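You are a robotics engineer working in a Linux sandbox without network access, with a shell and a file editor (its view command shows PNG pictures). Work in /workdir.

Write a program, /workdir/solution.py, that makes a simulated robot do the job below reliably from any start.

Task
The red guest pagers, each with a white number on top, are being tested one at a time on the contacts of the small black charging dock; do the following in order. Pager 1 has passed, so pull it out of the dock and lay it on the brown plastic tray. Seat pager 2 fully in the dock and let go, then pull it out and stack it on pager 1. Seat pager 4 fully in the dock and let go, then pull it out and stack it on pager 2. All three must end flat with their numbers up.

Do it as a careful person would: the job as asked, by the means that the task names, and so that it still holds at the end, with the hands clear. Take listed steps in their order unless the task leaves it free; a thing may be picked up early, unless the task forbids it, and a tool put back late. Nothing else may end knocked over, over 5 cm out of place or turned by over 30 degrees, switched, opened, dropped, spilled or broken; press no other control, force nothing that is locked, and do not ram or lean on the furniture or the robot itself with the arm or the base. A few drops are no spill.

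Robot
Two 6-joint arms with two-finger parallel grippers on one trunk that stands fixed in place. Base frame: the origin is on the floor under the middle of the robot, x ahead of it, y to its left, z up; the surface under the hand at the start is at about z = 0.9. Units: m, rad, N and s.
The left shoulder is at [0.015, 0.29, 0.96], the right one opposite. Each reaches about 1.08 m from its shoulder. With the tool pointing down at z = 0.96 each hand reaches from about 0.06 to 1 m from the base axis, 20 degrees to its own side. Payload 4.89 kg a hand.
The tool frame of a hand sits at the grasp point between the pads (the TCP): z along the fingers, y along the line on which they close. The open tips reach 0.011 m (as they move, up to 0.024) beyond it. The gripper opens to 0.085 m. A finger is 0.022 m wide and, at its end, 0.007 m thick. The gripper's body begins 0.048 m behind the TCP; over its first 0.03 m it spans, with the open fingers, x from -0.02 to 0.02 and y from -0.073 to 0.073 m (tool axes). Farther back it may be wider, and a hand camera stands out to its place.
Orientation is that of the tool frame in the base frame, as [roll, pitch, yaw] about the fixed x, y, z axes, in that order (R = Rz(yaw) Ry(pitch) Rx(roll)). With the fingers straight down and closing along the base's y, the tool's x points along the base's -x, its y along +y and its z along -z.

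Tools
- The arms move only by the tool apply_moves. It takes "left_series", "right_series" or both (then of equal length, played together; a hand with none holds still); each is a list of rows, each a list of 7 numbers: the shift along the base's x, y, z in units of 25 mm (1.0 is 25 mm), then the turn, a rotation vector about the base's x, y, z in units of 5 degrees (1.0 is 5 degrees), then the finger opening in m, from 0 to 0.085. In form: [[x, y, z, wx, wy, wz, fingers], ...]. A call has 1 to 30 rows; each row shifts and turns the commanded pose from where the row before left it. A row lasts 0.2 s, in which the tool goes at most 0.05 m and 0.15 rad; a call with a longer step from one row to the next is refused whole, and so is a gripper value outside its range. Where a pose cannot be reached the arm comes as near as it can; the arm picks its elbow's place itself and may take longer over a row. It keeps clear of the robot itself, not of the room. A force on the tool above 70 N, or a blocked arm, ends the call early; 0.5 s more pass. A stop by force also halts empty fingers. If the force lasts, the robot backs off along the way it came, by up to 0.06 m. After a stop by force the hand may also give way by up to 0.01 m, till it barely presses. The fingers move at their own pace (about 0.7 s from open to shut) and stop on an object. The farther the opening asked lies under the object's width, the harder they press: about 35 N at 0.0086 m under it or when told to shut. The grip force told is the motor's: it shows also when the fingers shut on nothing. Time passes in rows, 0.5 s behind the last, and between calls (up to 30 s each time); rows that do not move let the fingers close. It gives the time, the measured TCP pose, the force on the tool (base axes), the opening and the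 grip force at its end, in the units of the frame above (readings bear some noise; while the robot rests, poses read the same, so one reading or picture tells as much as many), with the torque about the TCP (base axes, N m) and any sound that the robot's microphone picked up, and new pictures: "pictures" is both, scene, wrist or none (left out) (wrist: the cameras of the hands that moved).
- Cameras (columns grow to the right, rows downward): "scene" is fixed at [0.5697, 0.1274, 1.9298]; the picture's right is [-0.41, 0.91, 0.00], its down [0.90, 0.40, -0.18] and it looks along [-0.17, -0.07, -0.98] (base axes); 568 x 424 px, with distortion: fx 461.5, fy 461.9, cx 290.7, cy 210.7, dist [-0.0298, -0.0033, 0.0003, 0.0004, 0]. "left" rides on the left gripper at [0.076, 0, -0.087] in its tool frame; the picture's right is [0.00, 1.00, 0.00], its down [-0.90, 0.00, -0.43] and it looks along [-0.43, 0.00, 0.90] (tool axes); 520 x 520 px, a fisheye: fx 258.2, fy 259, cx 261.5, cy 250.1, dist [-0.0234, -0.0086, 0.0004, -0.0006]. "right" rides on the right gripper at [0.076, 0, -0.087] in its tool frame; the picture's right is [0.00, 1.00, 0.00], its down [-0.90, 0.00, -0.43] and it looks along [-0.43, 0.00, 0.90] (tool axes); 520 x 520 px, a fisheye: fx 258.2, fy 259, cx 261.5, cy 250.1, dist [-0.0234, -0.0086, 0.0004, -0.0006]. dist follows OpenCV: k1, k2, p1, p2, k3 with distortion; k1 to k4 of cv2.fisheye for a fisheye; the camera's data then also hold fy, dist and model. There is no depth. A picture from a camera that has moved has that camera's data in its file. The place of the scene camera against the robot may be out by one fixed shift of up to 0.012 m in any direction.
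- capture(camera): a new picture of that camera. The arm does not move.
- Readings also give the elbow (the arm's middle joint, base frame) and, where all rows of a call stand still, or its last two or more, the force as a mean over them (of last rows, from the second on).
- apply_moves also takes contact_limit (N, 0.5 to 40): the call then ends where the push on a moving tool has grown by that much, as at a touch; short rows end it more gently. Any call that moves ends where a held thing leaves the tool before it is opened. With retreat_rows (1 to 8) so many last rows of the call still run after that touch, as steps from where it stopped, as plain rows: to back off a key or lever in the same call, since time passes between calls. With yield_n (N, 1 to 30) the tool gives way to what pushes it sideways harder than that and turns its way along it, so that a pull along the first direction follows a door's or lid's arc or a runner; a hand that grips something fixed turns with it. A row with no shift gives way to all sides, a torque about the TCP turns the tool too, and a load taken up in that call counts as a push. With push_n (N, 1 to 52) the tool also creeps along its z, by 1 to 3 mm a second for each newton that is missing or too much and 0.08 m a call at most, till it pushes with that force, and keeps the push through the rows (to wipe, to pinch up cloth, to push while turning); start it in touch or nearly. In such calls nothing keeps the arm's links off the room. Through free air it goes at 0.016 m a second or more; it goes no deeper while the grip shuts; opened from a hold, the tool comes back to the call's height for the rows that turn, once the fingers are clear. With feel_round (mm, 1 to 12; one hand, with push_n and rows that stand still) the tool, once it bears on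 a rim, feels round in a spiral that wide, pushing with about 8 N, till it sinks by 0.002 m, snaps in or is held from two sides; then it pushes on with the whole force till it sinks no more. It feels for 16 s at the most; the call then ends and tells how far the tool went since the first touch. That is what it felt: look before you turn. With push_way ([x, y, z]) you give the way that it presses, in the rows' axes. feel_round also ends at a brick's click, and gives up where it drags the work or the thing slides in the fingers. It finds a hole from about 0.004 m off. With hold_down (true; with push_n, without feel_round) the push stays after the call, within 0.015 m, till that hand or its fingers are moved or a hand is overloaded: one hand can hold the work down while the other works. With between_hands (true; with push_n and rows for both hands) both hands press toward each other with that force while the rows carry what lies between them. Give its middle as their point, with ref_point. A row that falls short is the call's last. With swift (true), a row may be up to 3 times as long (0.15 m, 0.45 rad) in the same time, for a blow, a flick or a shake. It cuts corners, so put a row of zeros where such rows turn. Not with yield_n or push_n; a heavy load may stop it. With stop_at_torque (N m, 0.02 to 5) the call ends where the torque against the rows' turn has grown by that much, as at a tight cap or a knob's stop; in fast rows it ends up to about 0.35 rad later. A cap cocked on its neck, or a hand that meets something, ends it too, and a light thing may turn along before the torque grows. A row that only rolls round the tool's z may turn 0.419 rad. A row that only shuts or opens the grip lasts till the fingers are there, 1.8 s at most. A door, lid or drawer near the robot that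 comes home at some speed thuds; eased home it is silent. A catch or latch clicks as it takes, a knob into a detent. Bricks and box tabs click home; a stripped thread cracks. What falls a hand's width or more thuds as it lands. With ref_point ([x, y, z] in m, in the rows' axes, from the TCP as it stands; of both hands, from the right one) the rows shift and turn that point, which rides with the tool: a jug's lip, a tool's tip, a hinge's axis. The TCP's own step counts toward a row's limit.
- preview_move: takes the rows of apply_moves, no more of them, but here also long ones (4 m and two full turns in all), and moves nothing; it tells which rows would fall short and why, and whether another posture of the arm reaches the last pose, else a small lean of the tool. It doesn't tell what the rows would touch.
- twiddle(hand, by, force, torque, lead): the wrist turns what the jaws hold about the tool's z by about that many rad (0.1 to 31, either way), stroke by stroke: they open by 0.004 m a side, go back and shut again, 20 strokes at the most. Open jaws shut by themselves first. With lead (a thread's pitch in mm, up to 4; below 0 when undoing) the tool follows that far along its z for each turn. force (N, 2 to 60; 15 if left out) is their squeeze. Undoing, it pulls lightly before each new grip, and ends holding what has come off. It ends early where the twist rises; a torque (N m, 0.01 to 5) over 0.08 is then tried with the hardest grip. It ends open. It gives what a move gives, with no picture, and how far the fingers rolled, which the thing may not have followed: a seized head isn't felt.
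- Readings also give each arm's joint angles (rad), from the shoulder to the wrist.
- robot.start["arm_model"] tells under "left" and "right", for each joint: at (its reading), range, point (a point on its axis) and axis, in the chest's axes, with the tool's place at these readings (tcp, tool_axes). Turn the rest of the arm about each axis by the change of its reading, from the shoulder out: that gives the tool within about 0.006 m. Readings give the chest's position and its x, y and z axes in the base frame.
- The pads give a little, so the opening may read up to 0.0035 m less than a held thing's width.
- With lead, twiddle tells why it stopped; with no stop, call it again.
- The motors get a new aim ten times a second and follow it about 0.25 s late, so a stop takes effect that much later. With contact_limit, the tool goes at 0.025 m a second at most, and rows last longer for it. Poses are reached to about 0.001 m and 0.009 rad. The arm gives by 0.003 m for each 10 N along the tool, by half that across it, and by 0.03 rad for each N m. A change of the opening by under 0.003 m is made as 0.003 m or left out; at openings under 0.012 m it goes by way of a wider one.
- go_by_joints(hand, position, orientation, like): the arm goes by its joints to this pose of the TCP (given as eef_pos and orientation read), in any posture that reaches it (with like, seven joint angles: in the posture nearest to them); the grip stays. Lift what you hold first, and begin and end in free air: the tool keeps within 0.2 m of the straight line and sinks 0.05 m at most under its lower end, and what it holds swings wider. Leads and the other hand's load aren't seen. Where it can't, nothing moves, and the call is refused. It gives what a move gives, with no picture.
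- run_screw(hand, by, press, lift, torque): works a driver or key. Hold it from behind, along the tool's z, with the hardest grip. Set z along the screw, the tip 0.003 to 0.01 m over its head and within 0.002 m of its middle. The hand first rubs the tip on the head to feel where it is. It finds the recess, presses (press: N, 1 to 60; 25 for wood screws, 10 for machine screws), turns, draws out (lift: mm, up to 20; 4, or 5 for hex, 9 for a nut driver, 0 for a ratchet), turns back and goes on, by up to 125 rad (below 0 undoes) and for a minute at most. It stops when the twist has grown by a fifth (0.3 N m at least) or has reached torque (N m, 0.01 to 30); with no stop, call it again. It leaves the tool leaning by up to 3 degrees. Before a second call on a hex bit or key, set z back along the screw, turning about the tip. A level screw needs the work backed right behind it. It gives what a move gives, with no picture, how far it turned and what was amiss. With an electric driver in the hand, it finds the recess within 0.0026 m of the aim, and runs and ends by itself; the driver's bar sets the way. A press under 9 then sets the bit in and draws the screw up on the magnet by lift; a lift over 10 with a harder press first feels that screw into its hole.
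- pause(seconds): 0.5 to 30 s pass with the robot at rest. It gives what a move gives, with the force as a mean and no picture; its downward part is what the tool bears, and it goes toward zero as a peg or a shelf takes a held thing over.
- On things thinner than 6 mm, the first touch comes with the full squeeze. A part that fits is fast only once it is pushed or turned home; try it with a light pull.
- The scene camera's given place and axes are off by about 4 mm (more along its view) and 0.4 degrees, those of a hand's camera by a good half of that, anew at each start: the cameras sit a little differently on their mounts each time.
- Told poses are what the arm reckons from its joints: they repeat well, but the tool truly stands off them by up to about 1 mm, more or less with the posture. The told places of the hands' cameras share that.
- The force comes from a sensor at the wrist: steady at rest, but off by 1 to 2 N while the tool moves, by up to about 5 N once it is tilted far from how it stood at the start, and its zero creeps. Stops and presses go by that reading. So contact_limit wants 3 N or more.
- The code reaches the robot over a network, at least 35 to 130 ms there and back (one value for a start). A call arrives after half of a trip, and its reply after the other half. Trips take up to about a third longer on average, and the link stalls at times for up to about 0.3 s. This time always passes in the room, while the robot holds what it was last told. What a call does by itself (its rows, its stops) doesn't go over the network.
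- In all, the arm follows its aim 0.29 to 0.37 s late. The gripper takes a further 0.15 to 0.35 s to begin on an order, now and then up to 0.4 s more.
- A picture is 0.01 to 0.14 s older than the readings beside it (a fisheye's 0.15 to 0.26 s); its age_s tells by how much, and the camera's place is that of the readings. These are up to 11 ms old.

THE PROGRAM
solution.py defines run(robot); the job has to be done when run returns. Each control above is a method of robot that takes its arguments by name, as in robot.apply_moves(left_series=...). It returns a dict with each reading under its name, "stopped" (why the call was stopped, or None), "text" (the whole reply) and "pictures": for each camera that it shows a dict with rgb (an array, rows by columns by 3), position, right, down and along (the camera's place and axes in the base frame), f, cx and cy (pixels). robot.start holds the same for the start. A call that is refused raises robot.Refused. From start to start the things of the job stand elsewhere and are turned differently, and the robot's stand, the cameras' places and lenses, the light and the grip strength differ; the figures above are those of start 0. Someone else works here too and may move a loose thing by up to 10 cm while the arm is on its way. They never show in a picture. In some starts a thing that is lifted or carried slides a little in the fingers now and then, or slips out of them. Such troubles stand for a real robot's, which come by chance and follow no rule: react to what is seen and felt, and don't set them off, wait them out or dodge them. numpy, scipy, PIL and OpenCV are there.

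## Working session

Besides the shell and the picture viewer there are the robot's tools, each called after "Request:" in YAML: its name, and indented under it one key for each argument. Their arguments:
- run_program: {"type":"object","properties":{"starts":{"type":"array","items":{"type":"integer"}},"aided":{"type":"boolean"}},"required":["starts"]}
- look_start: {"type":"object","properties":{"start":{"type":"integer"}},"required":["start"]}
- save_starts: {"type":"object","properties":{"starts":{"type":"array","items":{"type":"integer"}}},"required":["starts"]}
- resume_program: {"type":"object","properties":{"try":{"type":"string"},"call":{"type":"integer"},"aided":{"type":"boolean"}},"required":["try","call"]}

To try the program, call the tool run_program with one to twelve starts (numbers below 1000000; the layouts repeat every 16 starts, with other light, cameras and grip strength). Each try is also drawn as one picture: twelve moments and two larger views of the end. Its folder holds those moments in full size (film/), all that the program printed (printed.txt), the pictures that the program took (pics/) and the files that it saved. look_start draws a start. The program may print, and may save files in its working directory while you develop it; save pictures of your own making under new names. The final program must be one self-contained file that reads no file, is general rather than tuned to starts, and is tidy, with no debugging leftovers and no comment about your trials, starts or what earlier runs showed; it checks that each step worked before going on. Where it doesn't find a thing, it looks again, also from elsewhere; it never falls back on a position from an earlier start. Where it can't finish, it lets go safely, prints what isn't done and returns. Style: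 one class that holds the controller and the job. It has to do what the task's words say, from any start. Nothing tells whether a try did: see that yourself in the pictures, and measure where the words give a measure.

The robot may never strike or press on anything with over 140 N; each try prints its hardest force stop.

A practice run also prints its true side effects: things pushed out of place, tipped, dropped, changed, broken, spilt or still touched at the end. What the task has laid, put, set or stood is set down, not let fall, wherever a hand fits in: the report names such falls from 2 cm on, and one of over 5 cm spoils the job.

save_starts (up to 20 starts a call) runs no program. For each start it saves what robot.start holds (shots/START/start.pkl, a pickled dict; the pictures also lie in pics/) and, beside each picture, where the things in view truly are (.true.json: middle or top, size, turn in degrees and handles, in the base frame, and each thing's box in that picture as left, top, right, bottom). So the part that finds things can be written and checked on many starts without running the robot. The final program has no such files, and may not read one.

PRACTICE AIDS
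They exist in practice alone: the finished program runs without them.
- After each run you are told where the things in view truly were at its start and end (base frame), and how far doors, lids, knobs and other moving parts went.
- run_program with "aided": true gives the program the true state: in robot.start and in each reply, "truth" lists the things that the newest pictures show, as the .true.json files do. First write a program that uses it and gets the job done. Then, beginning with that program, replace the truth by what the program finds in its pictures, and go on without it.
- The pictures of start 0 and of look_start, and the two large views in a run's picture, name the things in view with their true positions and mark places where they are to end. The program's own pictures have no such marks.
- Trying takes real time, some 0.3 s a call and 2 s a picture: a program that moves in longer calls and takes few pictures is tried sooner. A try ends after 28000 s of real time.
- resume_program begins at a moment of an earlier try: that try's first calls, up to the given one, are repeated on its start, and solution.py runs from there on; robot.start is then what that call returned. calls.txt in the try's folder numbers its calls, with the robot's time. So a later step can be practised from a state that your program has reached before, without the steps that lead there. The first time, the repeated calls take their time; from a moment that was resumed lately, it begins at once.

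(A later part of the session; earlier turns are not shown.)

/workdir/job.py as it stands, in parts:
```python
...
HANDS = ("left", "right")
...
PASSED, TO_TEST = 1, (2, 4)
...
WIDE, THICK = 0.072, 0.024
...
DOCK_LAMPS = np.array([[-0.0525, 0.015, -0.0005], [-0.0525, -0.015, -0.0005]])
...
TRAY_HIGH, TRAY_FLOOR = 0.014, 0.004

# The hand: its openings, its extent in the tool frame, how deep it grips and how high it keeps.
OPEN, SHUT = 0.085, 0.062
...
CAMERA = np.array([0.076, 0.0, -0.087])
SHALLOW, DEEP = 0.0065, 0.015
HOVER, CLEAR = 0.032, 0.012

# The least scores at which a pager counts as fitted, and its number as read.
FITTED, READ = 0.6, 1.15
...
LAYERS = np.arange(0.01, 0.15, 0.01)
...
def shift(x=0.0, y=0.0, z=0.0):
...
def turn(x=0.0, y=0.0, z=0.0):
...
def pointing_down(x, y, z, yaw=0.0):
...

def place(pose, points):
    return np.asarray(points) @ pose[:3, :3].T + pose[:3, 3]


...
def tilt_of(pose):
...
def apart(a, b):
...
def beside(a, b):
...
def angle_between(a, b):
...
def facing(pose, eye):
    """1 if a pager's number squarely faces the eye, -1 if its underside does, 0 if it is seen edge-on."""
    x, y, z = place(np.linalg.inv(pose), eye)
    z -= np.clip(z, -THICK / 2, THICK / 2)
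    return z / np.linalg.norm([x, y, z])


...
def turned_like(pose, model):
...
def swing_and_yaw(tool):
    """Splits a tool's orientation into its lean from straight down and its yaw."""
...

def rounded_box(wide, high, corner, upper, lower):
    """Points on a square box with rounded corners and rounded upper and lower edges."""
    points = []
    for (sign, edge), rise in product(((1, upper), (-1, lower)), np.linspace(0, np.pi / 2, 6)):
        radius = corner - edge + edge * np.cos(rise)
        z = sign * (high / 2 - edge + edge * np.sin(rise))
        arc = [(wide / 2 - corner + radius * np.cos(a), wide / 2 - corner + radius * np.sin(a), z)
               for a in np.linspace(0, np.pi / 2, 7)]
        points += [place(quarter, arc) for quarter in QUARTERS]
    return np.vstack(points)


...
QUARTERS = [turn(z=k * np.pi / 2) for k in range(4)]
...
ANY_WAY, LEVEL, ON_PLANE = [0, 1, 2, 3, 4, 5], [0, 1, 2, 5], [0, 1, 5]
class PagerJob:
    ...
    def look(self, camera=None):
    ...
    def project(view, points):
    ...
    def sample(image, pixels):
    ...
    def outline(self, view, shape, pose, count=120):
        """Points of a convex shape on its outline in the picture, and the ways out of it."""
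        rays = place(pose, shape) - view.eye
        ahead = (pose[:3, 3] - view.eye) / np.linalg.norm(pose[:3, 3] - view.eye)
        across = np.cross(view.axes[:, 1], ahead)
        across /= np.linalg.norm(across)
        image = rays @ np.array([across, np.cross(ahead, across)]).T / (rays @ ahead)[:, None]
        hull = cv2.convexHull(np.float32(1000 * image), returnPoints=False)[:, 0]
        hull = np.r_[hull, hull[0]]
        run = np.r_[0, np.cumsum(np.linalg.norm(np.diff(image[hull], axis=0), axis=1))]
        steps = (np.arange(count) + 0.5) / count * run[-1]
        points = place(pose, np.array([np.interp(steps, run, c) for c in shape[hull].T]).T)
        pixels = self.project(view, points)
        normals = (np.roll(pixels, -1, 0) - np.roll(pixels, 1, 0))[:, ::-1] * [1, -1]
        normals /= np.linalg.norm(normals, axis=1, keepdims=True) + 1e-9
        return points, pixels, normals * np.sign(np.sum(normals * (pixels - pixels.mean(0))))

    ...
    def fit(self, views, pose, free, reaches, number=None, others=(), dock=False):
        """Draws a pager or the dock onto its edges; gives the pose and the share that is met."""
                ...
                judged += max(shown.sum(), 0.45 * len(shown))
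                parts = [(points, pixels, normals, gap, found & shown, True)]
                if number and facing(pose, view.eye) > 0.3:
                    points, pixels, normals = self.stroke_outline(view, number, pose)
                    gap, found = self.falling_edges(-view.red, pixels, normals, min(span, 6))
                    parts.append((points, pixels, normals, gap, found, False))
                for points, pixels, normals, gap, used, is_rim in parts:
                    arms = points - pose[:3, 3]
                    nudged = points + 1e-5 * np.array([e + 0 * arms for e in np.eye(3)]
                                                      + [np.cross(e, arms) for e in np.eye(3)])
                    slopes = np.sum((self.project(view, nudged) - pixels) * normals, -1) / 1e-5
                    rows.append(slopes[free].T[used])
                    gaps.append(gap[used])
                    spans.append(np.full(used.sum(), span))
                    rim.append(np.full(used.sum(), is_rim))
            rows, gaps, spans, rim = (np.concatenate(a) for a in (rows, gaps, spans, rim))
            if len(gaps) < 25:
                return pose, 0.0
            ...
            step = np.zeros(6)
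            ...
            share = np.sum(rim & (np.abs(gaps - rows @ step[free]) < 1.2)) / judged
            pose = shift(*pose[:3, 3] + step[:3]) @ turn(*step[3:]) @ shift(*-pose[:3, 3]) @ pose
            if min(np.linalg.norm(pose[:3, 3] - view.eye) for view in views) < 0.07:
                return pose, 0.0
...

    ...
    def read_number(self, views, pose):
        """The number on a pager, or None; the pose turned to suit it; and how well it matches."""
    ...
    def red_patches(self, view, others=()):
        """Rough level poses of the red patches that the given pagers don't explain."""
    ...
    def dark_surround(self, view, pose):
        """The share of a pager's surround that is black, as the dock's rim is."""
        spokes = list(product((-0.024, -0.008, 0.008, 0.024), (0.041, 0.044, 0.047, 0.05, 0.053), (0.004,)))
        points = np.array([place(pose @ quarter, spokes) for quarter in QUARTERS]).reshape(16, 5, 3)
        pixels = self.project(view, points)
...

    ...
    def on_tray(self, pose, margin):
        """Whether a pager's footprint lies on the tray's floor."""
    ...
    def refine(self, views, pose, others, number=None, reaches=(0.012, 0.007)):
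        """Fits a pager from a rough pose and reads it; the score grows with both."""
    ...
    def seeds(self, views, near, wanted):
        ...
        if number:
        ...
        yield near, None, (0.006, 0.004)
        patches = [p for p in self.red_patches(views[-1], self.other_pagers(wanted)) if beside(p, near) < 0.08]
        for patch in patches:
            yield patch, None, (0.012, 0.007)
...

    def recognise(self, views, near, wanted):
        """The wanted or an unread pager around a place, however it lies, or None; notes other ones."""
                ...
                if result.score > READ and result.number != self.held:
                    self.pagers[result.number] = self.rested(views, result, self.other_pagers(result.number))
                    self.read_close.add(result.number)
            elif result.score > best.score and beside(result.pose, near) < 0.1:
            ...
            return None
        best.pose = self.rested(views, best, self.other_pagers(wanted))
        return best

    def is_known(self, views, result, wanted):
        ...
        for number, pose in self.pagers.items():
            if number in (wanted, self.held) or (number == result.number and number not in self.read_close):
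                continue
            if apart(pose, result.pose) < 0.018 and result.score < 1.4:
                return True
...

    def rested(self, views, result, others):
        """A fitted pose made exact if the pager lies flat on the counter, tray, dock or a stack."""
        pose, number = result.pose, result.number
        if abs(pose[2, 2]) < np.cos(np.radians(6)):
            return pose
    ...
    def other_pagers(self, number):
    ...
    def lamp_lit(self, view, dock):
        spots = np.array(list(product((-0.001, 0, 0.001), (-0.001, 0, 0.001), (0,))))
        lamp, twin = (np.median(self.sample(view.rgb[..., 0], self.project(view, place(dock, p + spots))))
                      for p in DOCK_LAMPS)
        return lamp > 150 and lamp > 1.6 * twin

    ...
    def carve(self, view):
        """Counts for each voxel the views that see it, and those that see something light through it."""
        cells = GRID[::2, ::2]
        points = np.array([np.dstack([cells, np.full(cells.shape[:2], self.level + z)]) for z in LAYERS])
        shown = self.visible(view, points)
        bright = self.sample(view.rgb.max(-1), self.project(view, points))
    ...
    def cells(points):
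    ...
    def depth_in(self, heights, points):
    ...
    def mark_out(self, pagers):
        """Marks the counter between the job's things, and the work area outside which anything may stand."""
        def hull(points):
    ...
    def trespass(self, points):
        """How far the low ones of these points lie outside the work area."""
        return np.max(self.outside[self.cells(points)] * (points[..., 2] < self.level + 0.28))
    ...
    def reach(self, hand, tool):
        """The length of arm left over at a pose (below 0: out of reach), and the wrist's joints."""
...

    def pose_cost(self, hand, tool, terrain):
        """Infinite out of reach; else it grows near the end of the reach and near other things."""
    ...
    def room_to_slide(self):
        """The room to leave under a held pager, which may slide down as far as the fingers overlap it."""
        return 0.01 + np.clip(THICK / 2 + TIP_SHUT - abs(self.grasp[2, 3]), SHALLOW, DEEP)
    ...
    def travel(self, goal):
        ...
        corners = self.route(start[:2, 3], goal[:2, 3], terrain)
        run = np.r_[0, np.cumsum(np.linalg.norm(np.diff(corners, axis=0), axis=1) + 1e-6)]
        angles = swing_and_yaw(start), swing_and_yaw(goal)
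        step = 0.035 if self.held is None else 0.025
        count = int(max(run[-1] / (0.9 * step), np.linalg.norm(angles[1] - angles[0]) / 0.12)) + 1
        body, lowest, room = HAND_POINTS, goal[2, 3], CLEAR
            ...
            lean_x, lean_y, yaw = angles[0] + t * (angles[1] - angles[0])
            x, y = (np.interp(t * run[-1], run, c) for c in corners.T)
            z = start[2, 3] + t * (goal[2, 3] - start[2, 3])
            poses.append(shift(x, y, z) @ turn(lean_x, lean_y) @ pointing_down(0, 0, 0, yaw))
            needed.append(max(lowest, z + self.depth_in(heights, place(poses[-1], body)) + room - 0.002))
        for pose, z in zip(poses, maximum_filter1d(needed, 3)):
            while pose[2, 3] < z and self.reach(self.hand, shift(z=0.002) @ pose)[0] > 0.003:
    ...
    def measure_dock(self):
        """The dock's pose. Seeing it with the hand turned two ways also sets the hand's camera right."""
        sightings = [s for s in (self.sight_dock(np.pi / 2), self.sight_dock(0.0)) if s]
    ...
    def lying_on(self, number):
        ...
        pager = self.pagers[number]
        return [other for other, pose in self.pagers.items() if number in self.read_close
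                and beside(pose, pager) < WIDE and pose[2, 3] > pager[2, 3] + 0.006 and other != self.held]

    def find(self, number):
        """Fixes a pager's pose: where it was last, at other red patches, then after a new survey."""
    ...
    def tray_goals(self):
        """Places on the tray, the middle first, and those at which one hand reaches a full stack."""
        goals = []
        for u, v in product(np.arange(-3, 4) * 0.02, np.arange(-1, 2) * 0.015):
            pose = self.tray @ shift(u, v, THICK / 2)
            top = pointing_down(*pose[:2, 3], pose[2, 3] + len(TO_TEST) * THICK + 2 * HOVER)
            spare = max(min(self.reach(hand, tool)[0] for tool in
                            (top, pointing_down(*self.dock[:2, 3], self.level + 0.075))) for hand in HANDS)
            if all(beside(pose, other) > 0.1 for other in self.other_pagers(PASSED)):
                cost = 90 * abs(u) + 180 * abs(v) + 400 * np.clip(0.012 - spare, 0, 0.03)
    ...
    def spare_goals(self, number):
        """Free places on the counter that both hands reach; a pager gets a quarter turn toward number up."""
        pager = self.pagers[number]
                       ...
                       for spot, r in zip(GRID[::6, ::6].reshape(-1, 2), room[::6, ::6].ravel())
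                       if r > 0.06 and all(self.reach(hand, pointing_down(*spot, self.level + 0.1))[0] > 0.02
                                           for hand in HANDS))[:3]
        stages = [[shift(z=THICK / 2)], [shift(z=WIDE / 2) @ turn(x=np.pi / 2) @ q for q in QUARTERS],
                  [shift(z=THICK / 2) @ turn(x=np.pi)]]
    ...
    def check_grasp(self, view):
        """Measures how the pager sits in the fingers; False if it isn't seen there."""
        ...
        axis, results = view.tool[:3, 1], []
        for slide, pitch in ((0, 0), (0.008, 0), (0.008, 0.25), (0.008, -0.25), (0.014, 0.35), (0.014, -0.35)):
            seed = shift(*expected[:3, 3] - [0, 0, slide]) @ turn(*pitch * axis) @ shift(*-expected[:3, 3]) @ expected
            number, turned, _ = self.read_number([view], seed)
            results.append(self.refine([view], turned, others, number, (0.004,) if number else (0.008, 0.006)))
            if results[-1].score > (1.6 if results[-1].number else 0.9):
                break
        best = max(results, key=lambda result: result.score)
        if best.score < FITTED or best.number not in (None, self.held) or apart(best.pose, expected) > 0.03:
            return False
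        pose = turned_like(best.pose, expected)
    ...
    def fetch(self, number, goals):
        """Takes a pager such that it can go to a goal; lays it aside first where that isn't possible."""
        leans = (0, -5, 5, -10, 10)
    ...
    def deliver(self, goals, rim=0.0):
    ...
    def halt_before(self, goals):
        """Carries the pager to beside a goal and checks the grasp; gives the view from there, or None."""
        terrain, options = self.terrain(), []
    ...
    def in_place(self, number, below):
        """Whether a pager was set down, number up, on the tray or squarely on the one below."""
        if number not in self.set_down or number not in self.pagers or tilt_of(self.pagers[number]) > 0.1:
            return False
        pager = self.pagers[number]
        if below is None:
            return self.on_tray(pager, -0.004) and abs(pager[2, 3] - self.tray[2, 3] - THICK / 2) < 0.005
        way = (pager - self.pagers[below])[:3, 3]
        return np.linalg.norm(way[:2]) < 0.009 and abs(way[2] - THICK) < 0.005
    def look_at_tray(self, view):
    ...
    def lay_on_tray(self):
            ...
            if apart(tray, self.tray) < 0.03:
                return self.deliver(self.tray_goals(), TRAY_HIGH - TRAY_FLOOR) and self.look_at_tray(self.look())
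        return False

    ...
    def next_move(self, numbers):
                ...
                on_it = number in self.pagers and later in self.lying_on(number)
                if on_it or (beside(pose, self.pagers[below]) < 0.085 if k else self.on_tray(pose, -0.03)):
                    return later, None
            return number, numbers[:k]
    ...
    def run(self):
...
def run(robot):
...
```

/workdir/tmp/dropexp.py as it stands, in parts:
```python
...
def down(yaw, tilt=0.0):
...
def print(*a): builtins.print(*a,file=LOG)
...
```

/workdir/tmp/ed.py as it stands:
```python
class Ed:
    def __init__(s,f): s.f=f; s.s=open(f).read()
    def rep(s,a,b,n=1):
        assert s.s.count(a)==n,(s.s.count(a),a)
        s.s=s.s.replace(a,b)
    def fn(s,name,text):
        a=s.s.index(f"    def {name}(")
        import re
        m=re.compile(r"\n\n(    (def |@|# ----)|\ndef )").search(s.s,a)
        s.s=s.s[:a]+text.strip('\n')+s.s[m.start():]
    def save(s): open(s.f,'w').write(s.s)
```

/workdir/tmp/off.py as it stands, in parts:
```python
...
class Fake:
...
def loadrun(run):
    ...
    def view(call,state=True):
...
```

```bash
cd /workdir && python - <<'EOF'
import sys,re; sys.path.insert(0,'tmp')
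from ed import Ed
e=Ed('job.py')
e.s=re.sub(r'(?<![\d\w\)\]\.])\.(\d)',r'0.\1',e.s)
e.rep('''"""1 if a pager's number squarely faces the eye, -1 if its underside does, 0 if it is seen edge-on."""''','''"""1 if a pager's number squarely faces the eye, -1 if its underside does, 0 if its edge does."""''')
e.rep('''        spokes = list(product((-0.024, -0.008, 0.008, 0.024), (0.041, 0.044, 0.047, 0.05, 0.053), (0.004,)))
''','''        spokes = list(product(np.linspace(-0.024, 0.024, 4), np.linspace(0.041, 0.053, 5), (0.004,)))
''')
e.rep('''                pose, share = max((self.fit([view], patch @ turn(z=a), ON_PLANE, (0.015, 0.008, 0.004, 0.002))
                                   for a in (0, np.pi / 4)), key=lambda result: result[1])
''','''                fits = [self.fit([view], patch @ turn(z=yaw), ON_PLANE, (0.015, 0.008, 0.004, 0.002))
                        for yaw in (0, np.pi / 4)]
                pose, share = max(fits, key=lambda result: result[1])
''')
e.rep('''        patches = [p for p in self.red_patches(views[-1], self.other_pagers(wanted)) if beside(p, near) < 0.08]
''','''        patches = [patch for patch in self.red_patches(views[-1], self.other_pagers(wanted))
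                   if beside(patch, near) < 0.08]
''')
e.rep('''                    self.pagers[result.number] = self.rested(views, result, self.other_pagers(result.number))
''','''                    self.pagers[result.number] = self.rested(views, result, result.number)
''')
e.rep("best.pose = self.rested(views, best, self.other_pagers(wanted))","best.pose = self.rested(views, best, wanted)")
e.rep('''    def rested(self, views, result, others):''','''    def rested(self, views, result, number):''')
e.rep('''        pose, number = result.pose, result.number
        if abs(pose[2, 2])''','''        pose = result.pose
        if abs(pose[2, 2])''')
e.rep('''(0.002, 0.0015, 0.001),
                            number, others)''','''(0.002, 0.0015, 0.001),
                            result.number, self.other_pagers(number))''')
e.rep('''            if number in (wanted, self.held) or (number == result.number and number not in self.read_close):
                continue
''','''            only_glimpsed = number == result.number and number not in self.read_close
            if number in (wanted, self.held) or only_glimpsed:
                continue
''')
e.rep('''        lamp, twin = (np.median(self.sample(view.rgb[..., 0], self.project(view, place(dock, p + spots))))
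                      for p in DOCK_LAMPS)
''','''        pixels = self.project(view, place(dock, DOCK_LAMPS[:, None] + spots))
        lamp, twin = np.median(self.sample(view.rgb[..., 0], pixels), axis=1)
''')
e.rep('''"""Counts for each voxel the views that see it, and those that see something light through it."""''','''"""Counts for each voxel the views that see it, and those that see light things through it."""''')
e.rep('''        points = np.array([np.dstack([cells, np.full(cells.shape[:2], self.level + z)]) for z in LAYERS])
''','''        points = np.array([np.dstack([cells, np.full(cells.shape[:2], z)]) for z in self.level + LAYERS])
''')
e.rep('''"""Marks the counter between the job's things, and the work area outside which anything may stand."""''','''"""Marks the counter between the job's things, and the work area around them."""''')
e.rep('''"""How far the low ones of these points lie outside the work area."""''','''"""How far the low ones of these points lie outside the work area, where anything may stand."""''')
e.rep('''"""The room to leave under a held pager, which may slide down as far as the fingers overlap it."""''','''"""The room to leave under a held pager, which may slide down as far as it is overlapped."""''')
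e.rep('''            needed.append(max(lowest, z + self.depth_in(heights, place(poses[-1], body)) + room - 0.002))
''','''            grazing = z + self.depth_in(heights, place(poses[-1], body))
            needed.append(max(lowest, grazing + room - 0.002))
''')
e.rep('''"""The dock's pose. Seeing it with the hand turned two ways also sets the hand's camera right."""''','''"""The dock's pose. Seeing it with the hand turned two ways also calibrates the camera."""''')
e.rep('''            if expected is not None and not result.number and result.score > 0.7 \\
                    and apart(result.pose, expected) < 0.008 and tilt_of(expected) < 0.1 < result.pose[2, 2]:
                result.number, result.pose, result.score = wanted, turned_like(result.pose, expected), READ
''','''            lies_as_before = expected is not None and apart(result.pose, expected) < 0.008 \\
                and tilt_of(expected) < 0.1 < result.pose[2, 2]
            if lies_as_before and not result.number and result.score > 0.7:
                result.number, result.score = wanted, READ
                result.pose = turned_like(result.pose, expected)
''')
e.rep('''        return [other for other, pose in self.pagers.items() if number in self.read_close
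                and beside(pose, pager) < WIDE and pose[2, 3] > pager[2, 3] + 0.006 and other != self.held]
''','''        return [other for other, pose in self.pagers.items()
                if number in self.read_close and other != self.held
                and beside(pose, pager) < WIDE and pose[2, 3] > pager[2, 3] + 0.006]
''')
e.rep('''                cost = self.pose_cost(hand, tool, terrain) + 4 * (hand != self.hand) + 250 * abs(along) \\
                    + self.pose_cost(hand, tool @ shift(z=-HOVER), terrain) + 20 * abs(np.sin(lean)) \\
                    + abs(swing_and_yaw(tool)[2]) + 6 * tilt_of(tool @ turn(y=np.pi)) \\
                    + (2 + 20 * abs(np.sin(lean))) * (depth == SHALLOW) \\
                    + sum(6 for miss in self.missed if apart(tool, miss) < 0.015 and angle_between(tool, miss) < 0.4)
                options.append((cost, hand, grasp))
''','''                room = sum(self.pose_cost(hand, tool @ shift(z=-back), terrain) for back in (0, HOVER))
                slant = 20 * abs(np.sin(lean))
                frailty = 250 * abs(along) + slant + (2 + slant) * (depth == SHALLOW)
                misses = sum(apart(tool, miss) < 0.015 and angle_between(tool, miss) < 0.4
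                             for miss in self.missed)
                cost = room + frailty + awkwardness(tool) + 6 * misses + 4 * (hand != self.hand)
                options.append((cost, hand, grasp))
''')
e.rep('''            cost += self.pose_cost(hand, tool, terrain) + abs(swing_and_yaw(tool)[2]) \\
                + 6 * tilt_of(tool @ turn(y=np.pi))
''','''            cost += self.pose_cost(hand, tool, terrain) + awkwardness(tool)
''')
e.rep('''def rounded_box(''','''def awkwardness(tool):
    """Grows as a tool turns and leans away from pointing straight down."""
    return abs(swing_and_yaw(tool)[2]) + 6 * tilt_of(tool @ turn(y=np.pi))


def rounded_box(''')
e.rep('''        goals = []
        for u, v in product(np.arange(-3, 4) * 0.02, np.arange(-1, 2) * 0.015):
            pose = self.tray @ shift(u, v, THICK / 2)
            top = pointing_down(*pose[:2, 3], pose[2, 3] + len(TO_TEST) * THICK + 2 * HOVER)
            spare = max(min(self.reach(hand, tool)[0] for tool in
                            (top, pointing_down(*self.dock[:2, 3], self.level + 0.075))) for hand in HANDS)
''','''        goals = []
        over_dock = pointing_down(*self.dock[:2, 3], self.level + 0.075)
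        for u, v in product(np.arange(-3, 4) * 0.02, np.arange(-1, 2) * 0.015):
            pose = self.tray @ shift(u, v, THICK / 2)
            top = pointing_down(*pose[:2, 3], pose[2, 3] + len(TO_TEST) * THICK + 2 * HOVER)
            spare = max(min(self.reach(hand, tool)[0] for tool in (top, over_dock)) for hand in HANDS)
''')
e.rep('''"""Free places on the counter that both hands reach; a pager gets a quarter turn toward number up."""''','''"""Free places that both hands reach, with the pager a quarter turn nearer to number up."""''')
e.rep('''                       if r > 0.06 and all(self.reach(hand, pointing_down(*spot, self.level + 0.1))[0] > 0.02
                                           for hand in HANDS))[:3]
''','''                       if r > 0.06 and self.both_reach(pointing_down(*spot, self.level + 0.1)))[:3]
''')
e.rep('''    def pose_cost(self''','''    def both_reach(self, tool):
        return all(self.reach(hand, tool)[0] > 0.02 for hand in HANDS)

    def pose_cost(self''')
e.rep('''        for slide, pitch in ((0, 0), (0.008, 0), (0.008, 0.25), (0.008, -0.25), (0.014, 0.35), (0.014, -0.35)):
            seed = shift(*expected[:3, 3] - [0, 0, slide]) @ turn(*pitch * axis) @ shift(*-expected[:3, 3]) @ expected
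            number, turned, _ = self.read_number([view], seed)
            results.append(self.refine([view], turned, others, number, (0.004,) if number else (0.008, 0.006)))
''','''        for slide, pitch in SLIDES:
            seed = nudged(expected, (0, 0, -slide), pitch * axis)
            number, turned, _ = self.read_number([view], seed)
            reaches = (0.004,) if number else (0.008, 0.006)
            results.append(self.refine([view], turned, others, number, reaches))
''')
e.rep('''# The least scores''','''# How far a pager may have sunk and pitched between the fingers.
SLIDES = ((0, 0), (0.008, 0), (0.008, 0.25), (0.008, -0.25), (0.014, 0.35), (0.014, -0.35))

# The least scores''')
e.rep('''def place(pose, points):''','''def nudged(pose, way, spin):
    """A pose shifted, and turned about its own middle, in the base frame's axes."""
    return shift(*pose[:3, 3] + way) @ turn(*spin) @ shift(*-pose[:3, 3]) @ pose


def place(pose, points):''')
e.rep('''            pose = shift(*pose[:3, 3] + step[:3]) @ turn(*step[3:]) @ shift(*-pose[:3, 3]) @ pose
''','''            pose = nudged(pose, step[:3], step[3:])
''')
e.rep('''                    nudged = points + 1e-5 * np.array([e + 0 * arms for e in np.eye(3)]
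                                                      + [np.cross(e, arms) for e in np.eye(3)])
                    slopes = np.sum((self.project(view, nudged) - pixels) * normals, -1) / 1e-5
''','''                    moved = points + 1e-5 * np.array([e + 0 * arms for e in np.eye(3)]
                                                     + [np.cross(e, arms) for e in np.eye(3)])
                    slopes = np.sum((self.project(view, moved) - pixels) * normals, -1) / 1e-5
''')
e.rep('''        if best.score < FITTED or best.number not in (None, self.held) or apart(best.pose, expected) > 0.03:
''','''        if best.score < FITTED or best.number not in (None, self.held) \\
                or apart(best.pose, expected) > 0.03:
''')
e.rep('''            seen, share = self.fit([view], pager, ON_PLANE, (0.004, 0.002, 0.0015), others=self.other_pagers(number))
''','''            seen, share = self.fit([view], pager, ON_PLANE, (0.004, 0.002, 0.0015),
                                   others=self.other_pagers(number))
''')
e.rep('''"""Takes a pager such that it can go to a goal; lays it aside first where that isn't possible."""''','''"""Takes a pager such that it can go to a goal, or else lays it aside for another try."""''')
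e.rep('''"""Carries the pager to beside a goal and checks the grasp; gives the view from there, or None."""''','''"""Carries the pager to beside a goal and checks the grasp; gives the view there, or None."""''')
e.rep('''        if number not in self.set_down or number not in self.pagers or tilt_of(self.pagers[number]) > 0.1:
            return False
        pager = self.pagers[number]
        if below is None:
            return self.on_tray(pager, -0.004) and abs(pager[2, 3] - self.tray[2, 3] - THICK / 2) < 0.005
''','''        pager = self.pagers.get(number)
        if pager is None or number not in self.set_down or tilt_of(pager) > 0.1:
            return False
        if below is None:
            height = pager[2, 3] - self.tray[2, 3]
            return self.on_tray(pager, -0.004) and abs(height - THICK / 2) < 0.005
''')
e.rep('''                return self.deliver(self.tray_goals(), TRAY_HIGH - TRAY_FLOOR) and self.look_at_tray(self.look())
''','''                laid = self.deliver(self.tray_goals(), TRAY_HIGH - TRAY_FLOOR)
                return laid and self.look_at_tray(self.look())
''')
e.rep('''                if on_it or (beside(pose, self.pagers[below]) < 0.085 if k else self.on_tray(pose, -0.03)):
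''','''                in_the_way = beside(pose, self.pagers[below]) < 0.085 if k else self.on_tray(pose, -0.03)
                if on_it or in_the_way:
''')
e.save()
EOF
awk 'length>105 {print FILENAME":"FNR": "length": "$0}' job.py; python -c "import job" && python tmp/t5.py | head -4; diff <(sed -E 's/([^0-9a-zA-Z_\)\.])\.([0-9])/\10.\2/g' tmp/job_v4.py) job.py | grep -c '^>'; grep -n '[^0-9a-zA-Z_)\.]\.[0-9]' job.py
```

```text
job.py:1070: 106:         for hand, quarter, lean, along in product(HANDS, QUARTERS, np.radians(leans), (0, -0.016, 0.016)):
0 [0. 0.] ['r2', 'r3', 'r2', 'r2', 'r2']
1 [-0.  0.] ['r3', 'r2', 'r3', 'r3', 'r3']
2 [0. 0.] ['r2', 'r3', 'r2', 'r2', 'r2']
3 [-0.02  -0.015] ['r7', 'r2', 'r5', 'r3', 'l6']
130
```

```bash
cd /workdir && python - <<'EOF'
import sys; sys.path.insert(0,'tmp')
from ed import Ed
e=Ed('job.py')
e.rep('''        for hand, quarter, lean, along in product(HANDS, QUARTERS, np.radians(leans), (0, -0.016, 0.016)):
''','''        for hand, quarter, lean, along in product(HANDS, QUARTERS, np.radians(leans), OFF_CENTRE):
''')
e.rep('''SHALLOW, DEEP = 0.0065, 0.015
''','''SHALLOW, DEEP = 0.0065, 0.015
OFF_CENTRE = (0, -0.016, 0.016)
''')
e.rep("how deep it grips and how high it keeps","where it grips and how high it keeps")
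e.save()
EOF
cat > tmp/reg.py <<'EOF'
import off, job, job_v4, ast, re, numpy as np, copy
src=open('job.py').read(); tree=ast.parse(src)
names=[n.name for n in ast.walk(tree) if isinstance(n,ast.FunctionDef)]+[t.id for n in tree.body if isinstance(n,ast.Assign) for t in ast.walk(n.targets[0]) if isinstance(t,ast.Name)]
names+=[a.asname or a.name for n in tree.body if isinstance(n,(ast.Import,ast.ImportFrom)) for a in n.names]
names+=re.findall(r'self\.(\w+) =',src)
print('unused:',[n for n in set(names) if len(re.findall(r'\b'+n+r'\b',src))<2])
for fn in [n for n in ast.walk(tree) if isinstance(n,ast.FunctionDef)]:
    st={n.id for n in ast.walk(fn) if isinstance(n,ast.Name) and isinstance(n.ctx,ast.Store)}|{a.arg for a in fn.args.args}
    ld={n.id for n in ast.walk(fn) if isinstance(n,ast.Name) and isinstance(n.ctx,ast.Load)}
    if st-ld-{'_'}: print(fn.name,'unused local',st-ld-{'_'})
    sh=st&{n.name for n in tree.body if isinstance(n,ast.FunctionDef)}
    if sh: print(fn.name,'shadows',sh)
j,M,view=off.loadrun('015_start79'); worst=0; n=0
for call,d in list(M.items())[::2]:
    if d['cam']=='scene' or d['dock'] is None: continue
    outs=[]
    for cls in (job_v4.PagerJob,job.PagerJob):
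        j.__class__=cls; v=view(call); j.read_close=set(j.pagers); o=[j.lamp_lit(v,j.dock)]
        if d['holding']: o+=[j.check_grasp(v),*j.grasp.ravel()]
        elif j.pagers:
            k=min(j.pagers,key=lambda k:job.beside(j.pagers[k],v.tool)); r=j.recognise([v],j.pagers[k],k); o+=[] if r is None else [r.score,*r.pose.ravel()]
        outs.append(np.array(o,float))
    worst=max(worst,np.abs(outs[0]-outs[1]).max()); n+=1
print(n,'views, worst difference',worst)
EOF
python tmp/reg.py
```

```text
unused: ['__init__']
outline shadows {'run'}
travel shadows {'run'}
37 views, worst difference 0
```

```bash
cd /workdir && python - <<'EOF'
import sys; sys.path.insert(0,'tmp')
from ed import Ed
e=Ed('job.py')
e.rep('''        run = np.r_[0, np.cumsum(np.linalg.norm(np.diff(image[hull], axis=0), axis=1))]
        steps = (np.arange(count) + 0.5) / count * run[-1]
        points = place(pose, np.array([np.interp(steps, run, c) for c in shape[hull].T]).T)''','''        arc = np.r_[0, np.cumsum(np.linalg.norm(np.diff(image[hull], axis=0), axis=1))]
        steps = (np.arange(count) + 0.5) / count * arc[-1]
        points = place(pose, np.array([np.interp(steps, arc, c) for c in shape[hull].T]).T)''')
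e.rep("        run = np.r_[0, np.cumsum(np.linalg.norm(np.diff(corners","        arc = np.r_[0, np.cumsum(np.linalg.norm(np.diff(corners")
e.rep("int(max(run[-1] / (0.9","int(max(arc[-1] / (0.9")
e.rep("np.interp(t * run[-1], run, c)","np.interp(t * arc[-1], arc, c)")
e.save()
EOF
python tmp/reg.py && cp job.py tmp/job_v5.py && cp job.py solution.py; grep -n -i 'truth\|open(\|pickle\|start [0-9]' solution.py
```

```text
unused: ['__init__']
37 views, worst difference 0
```

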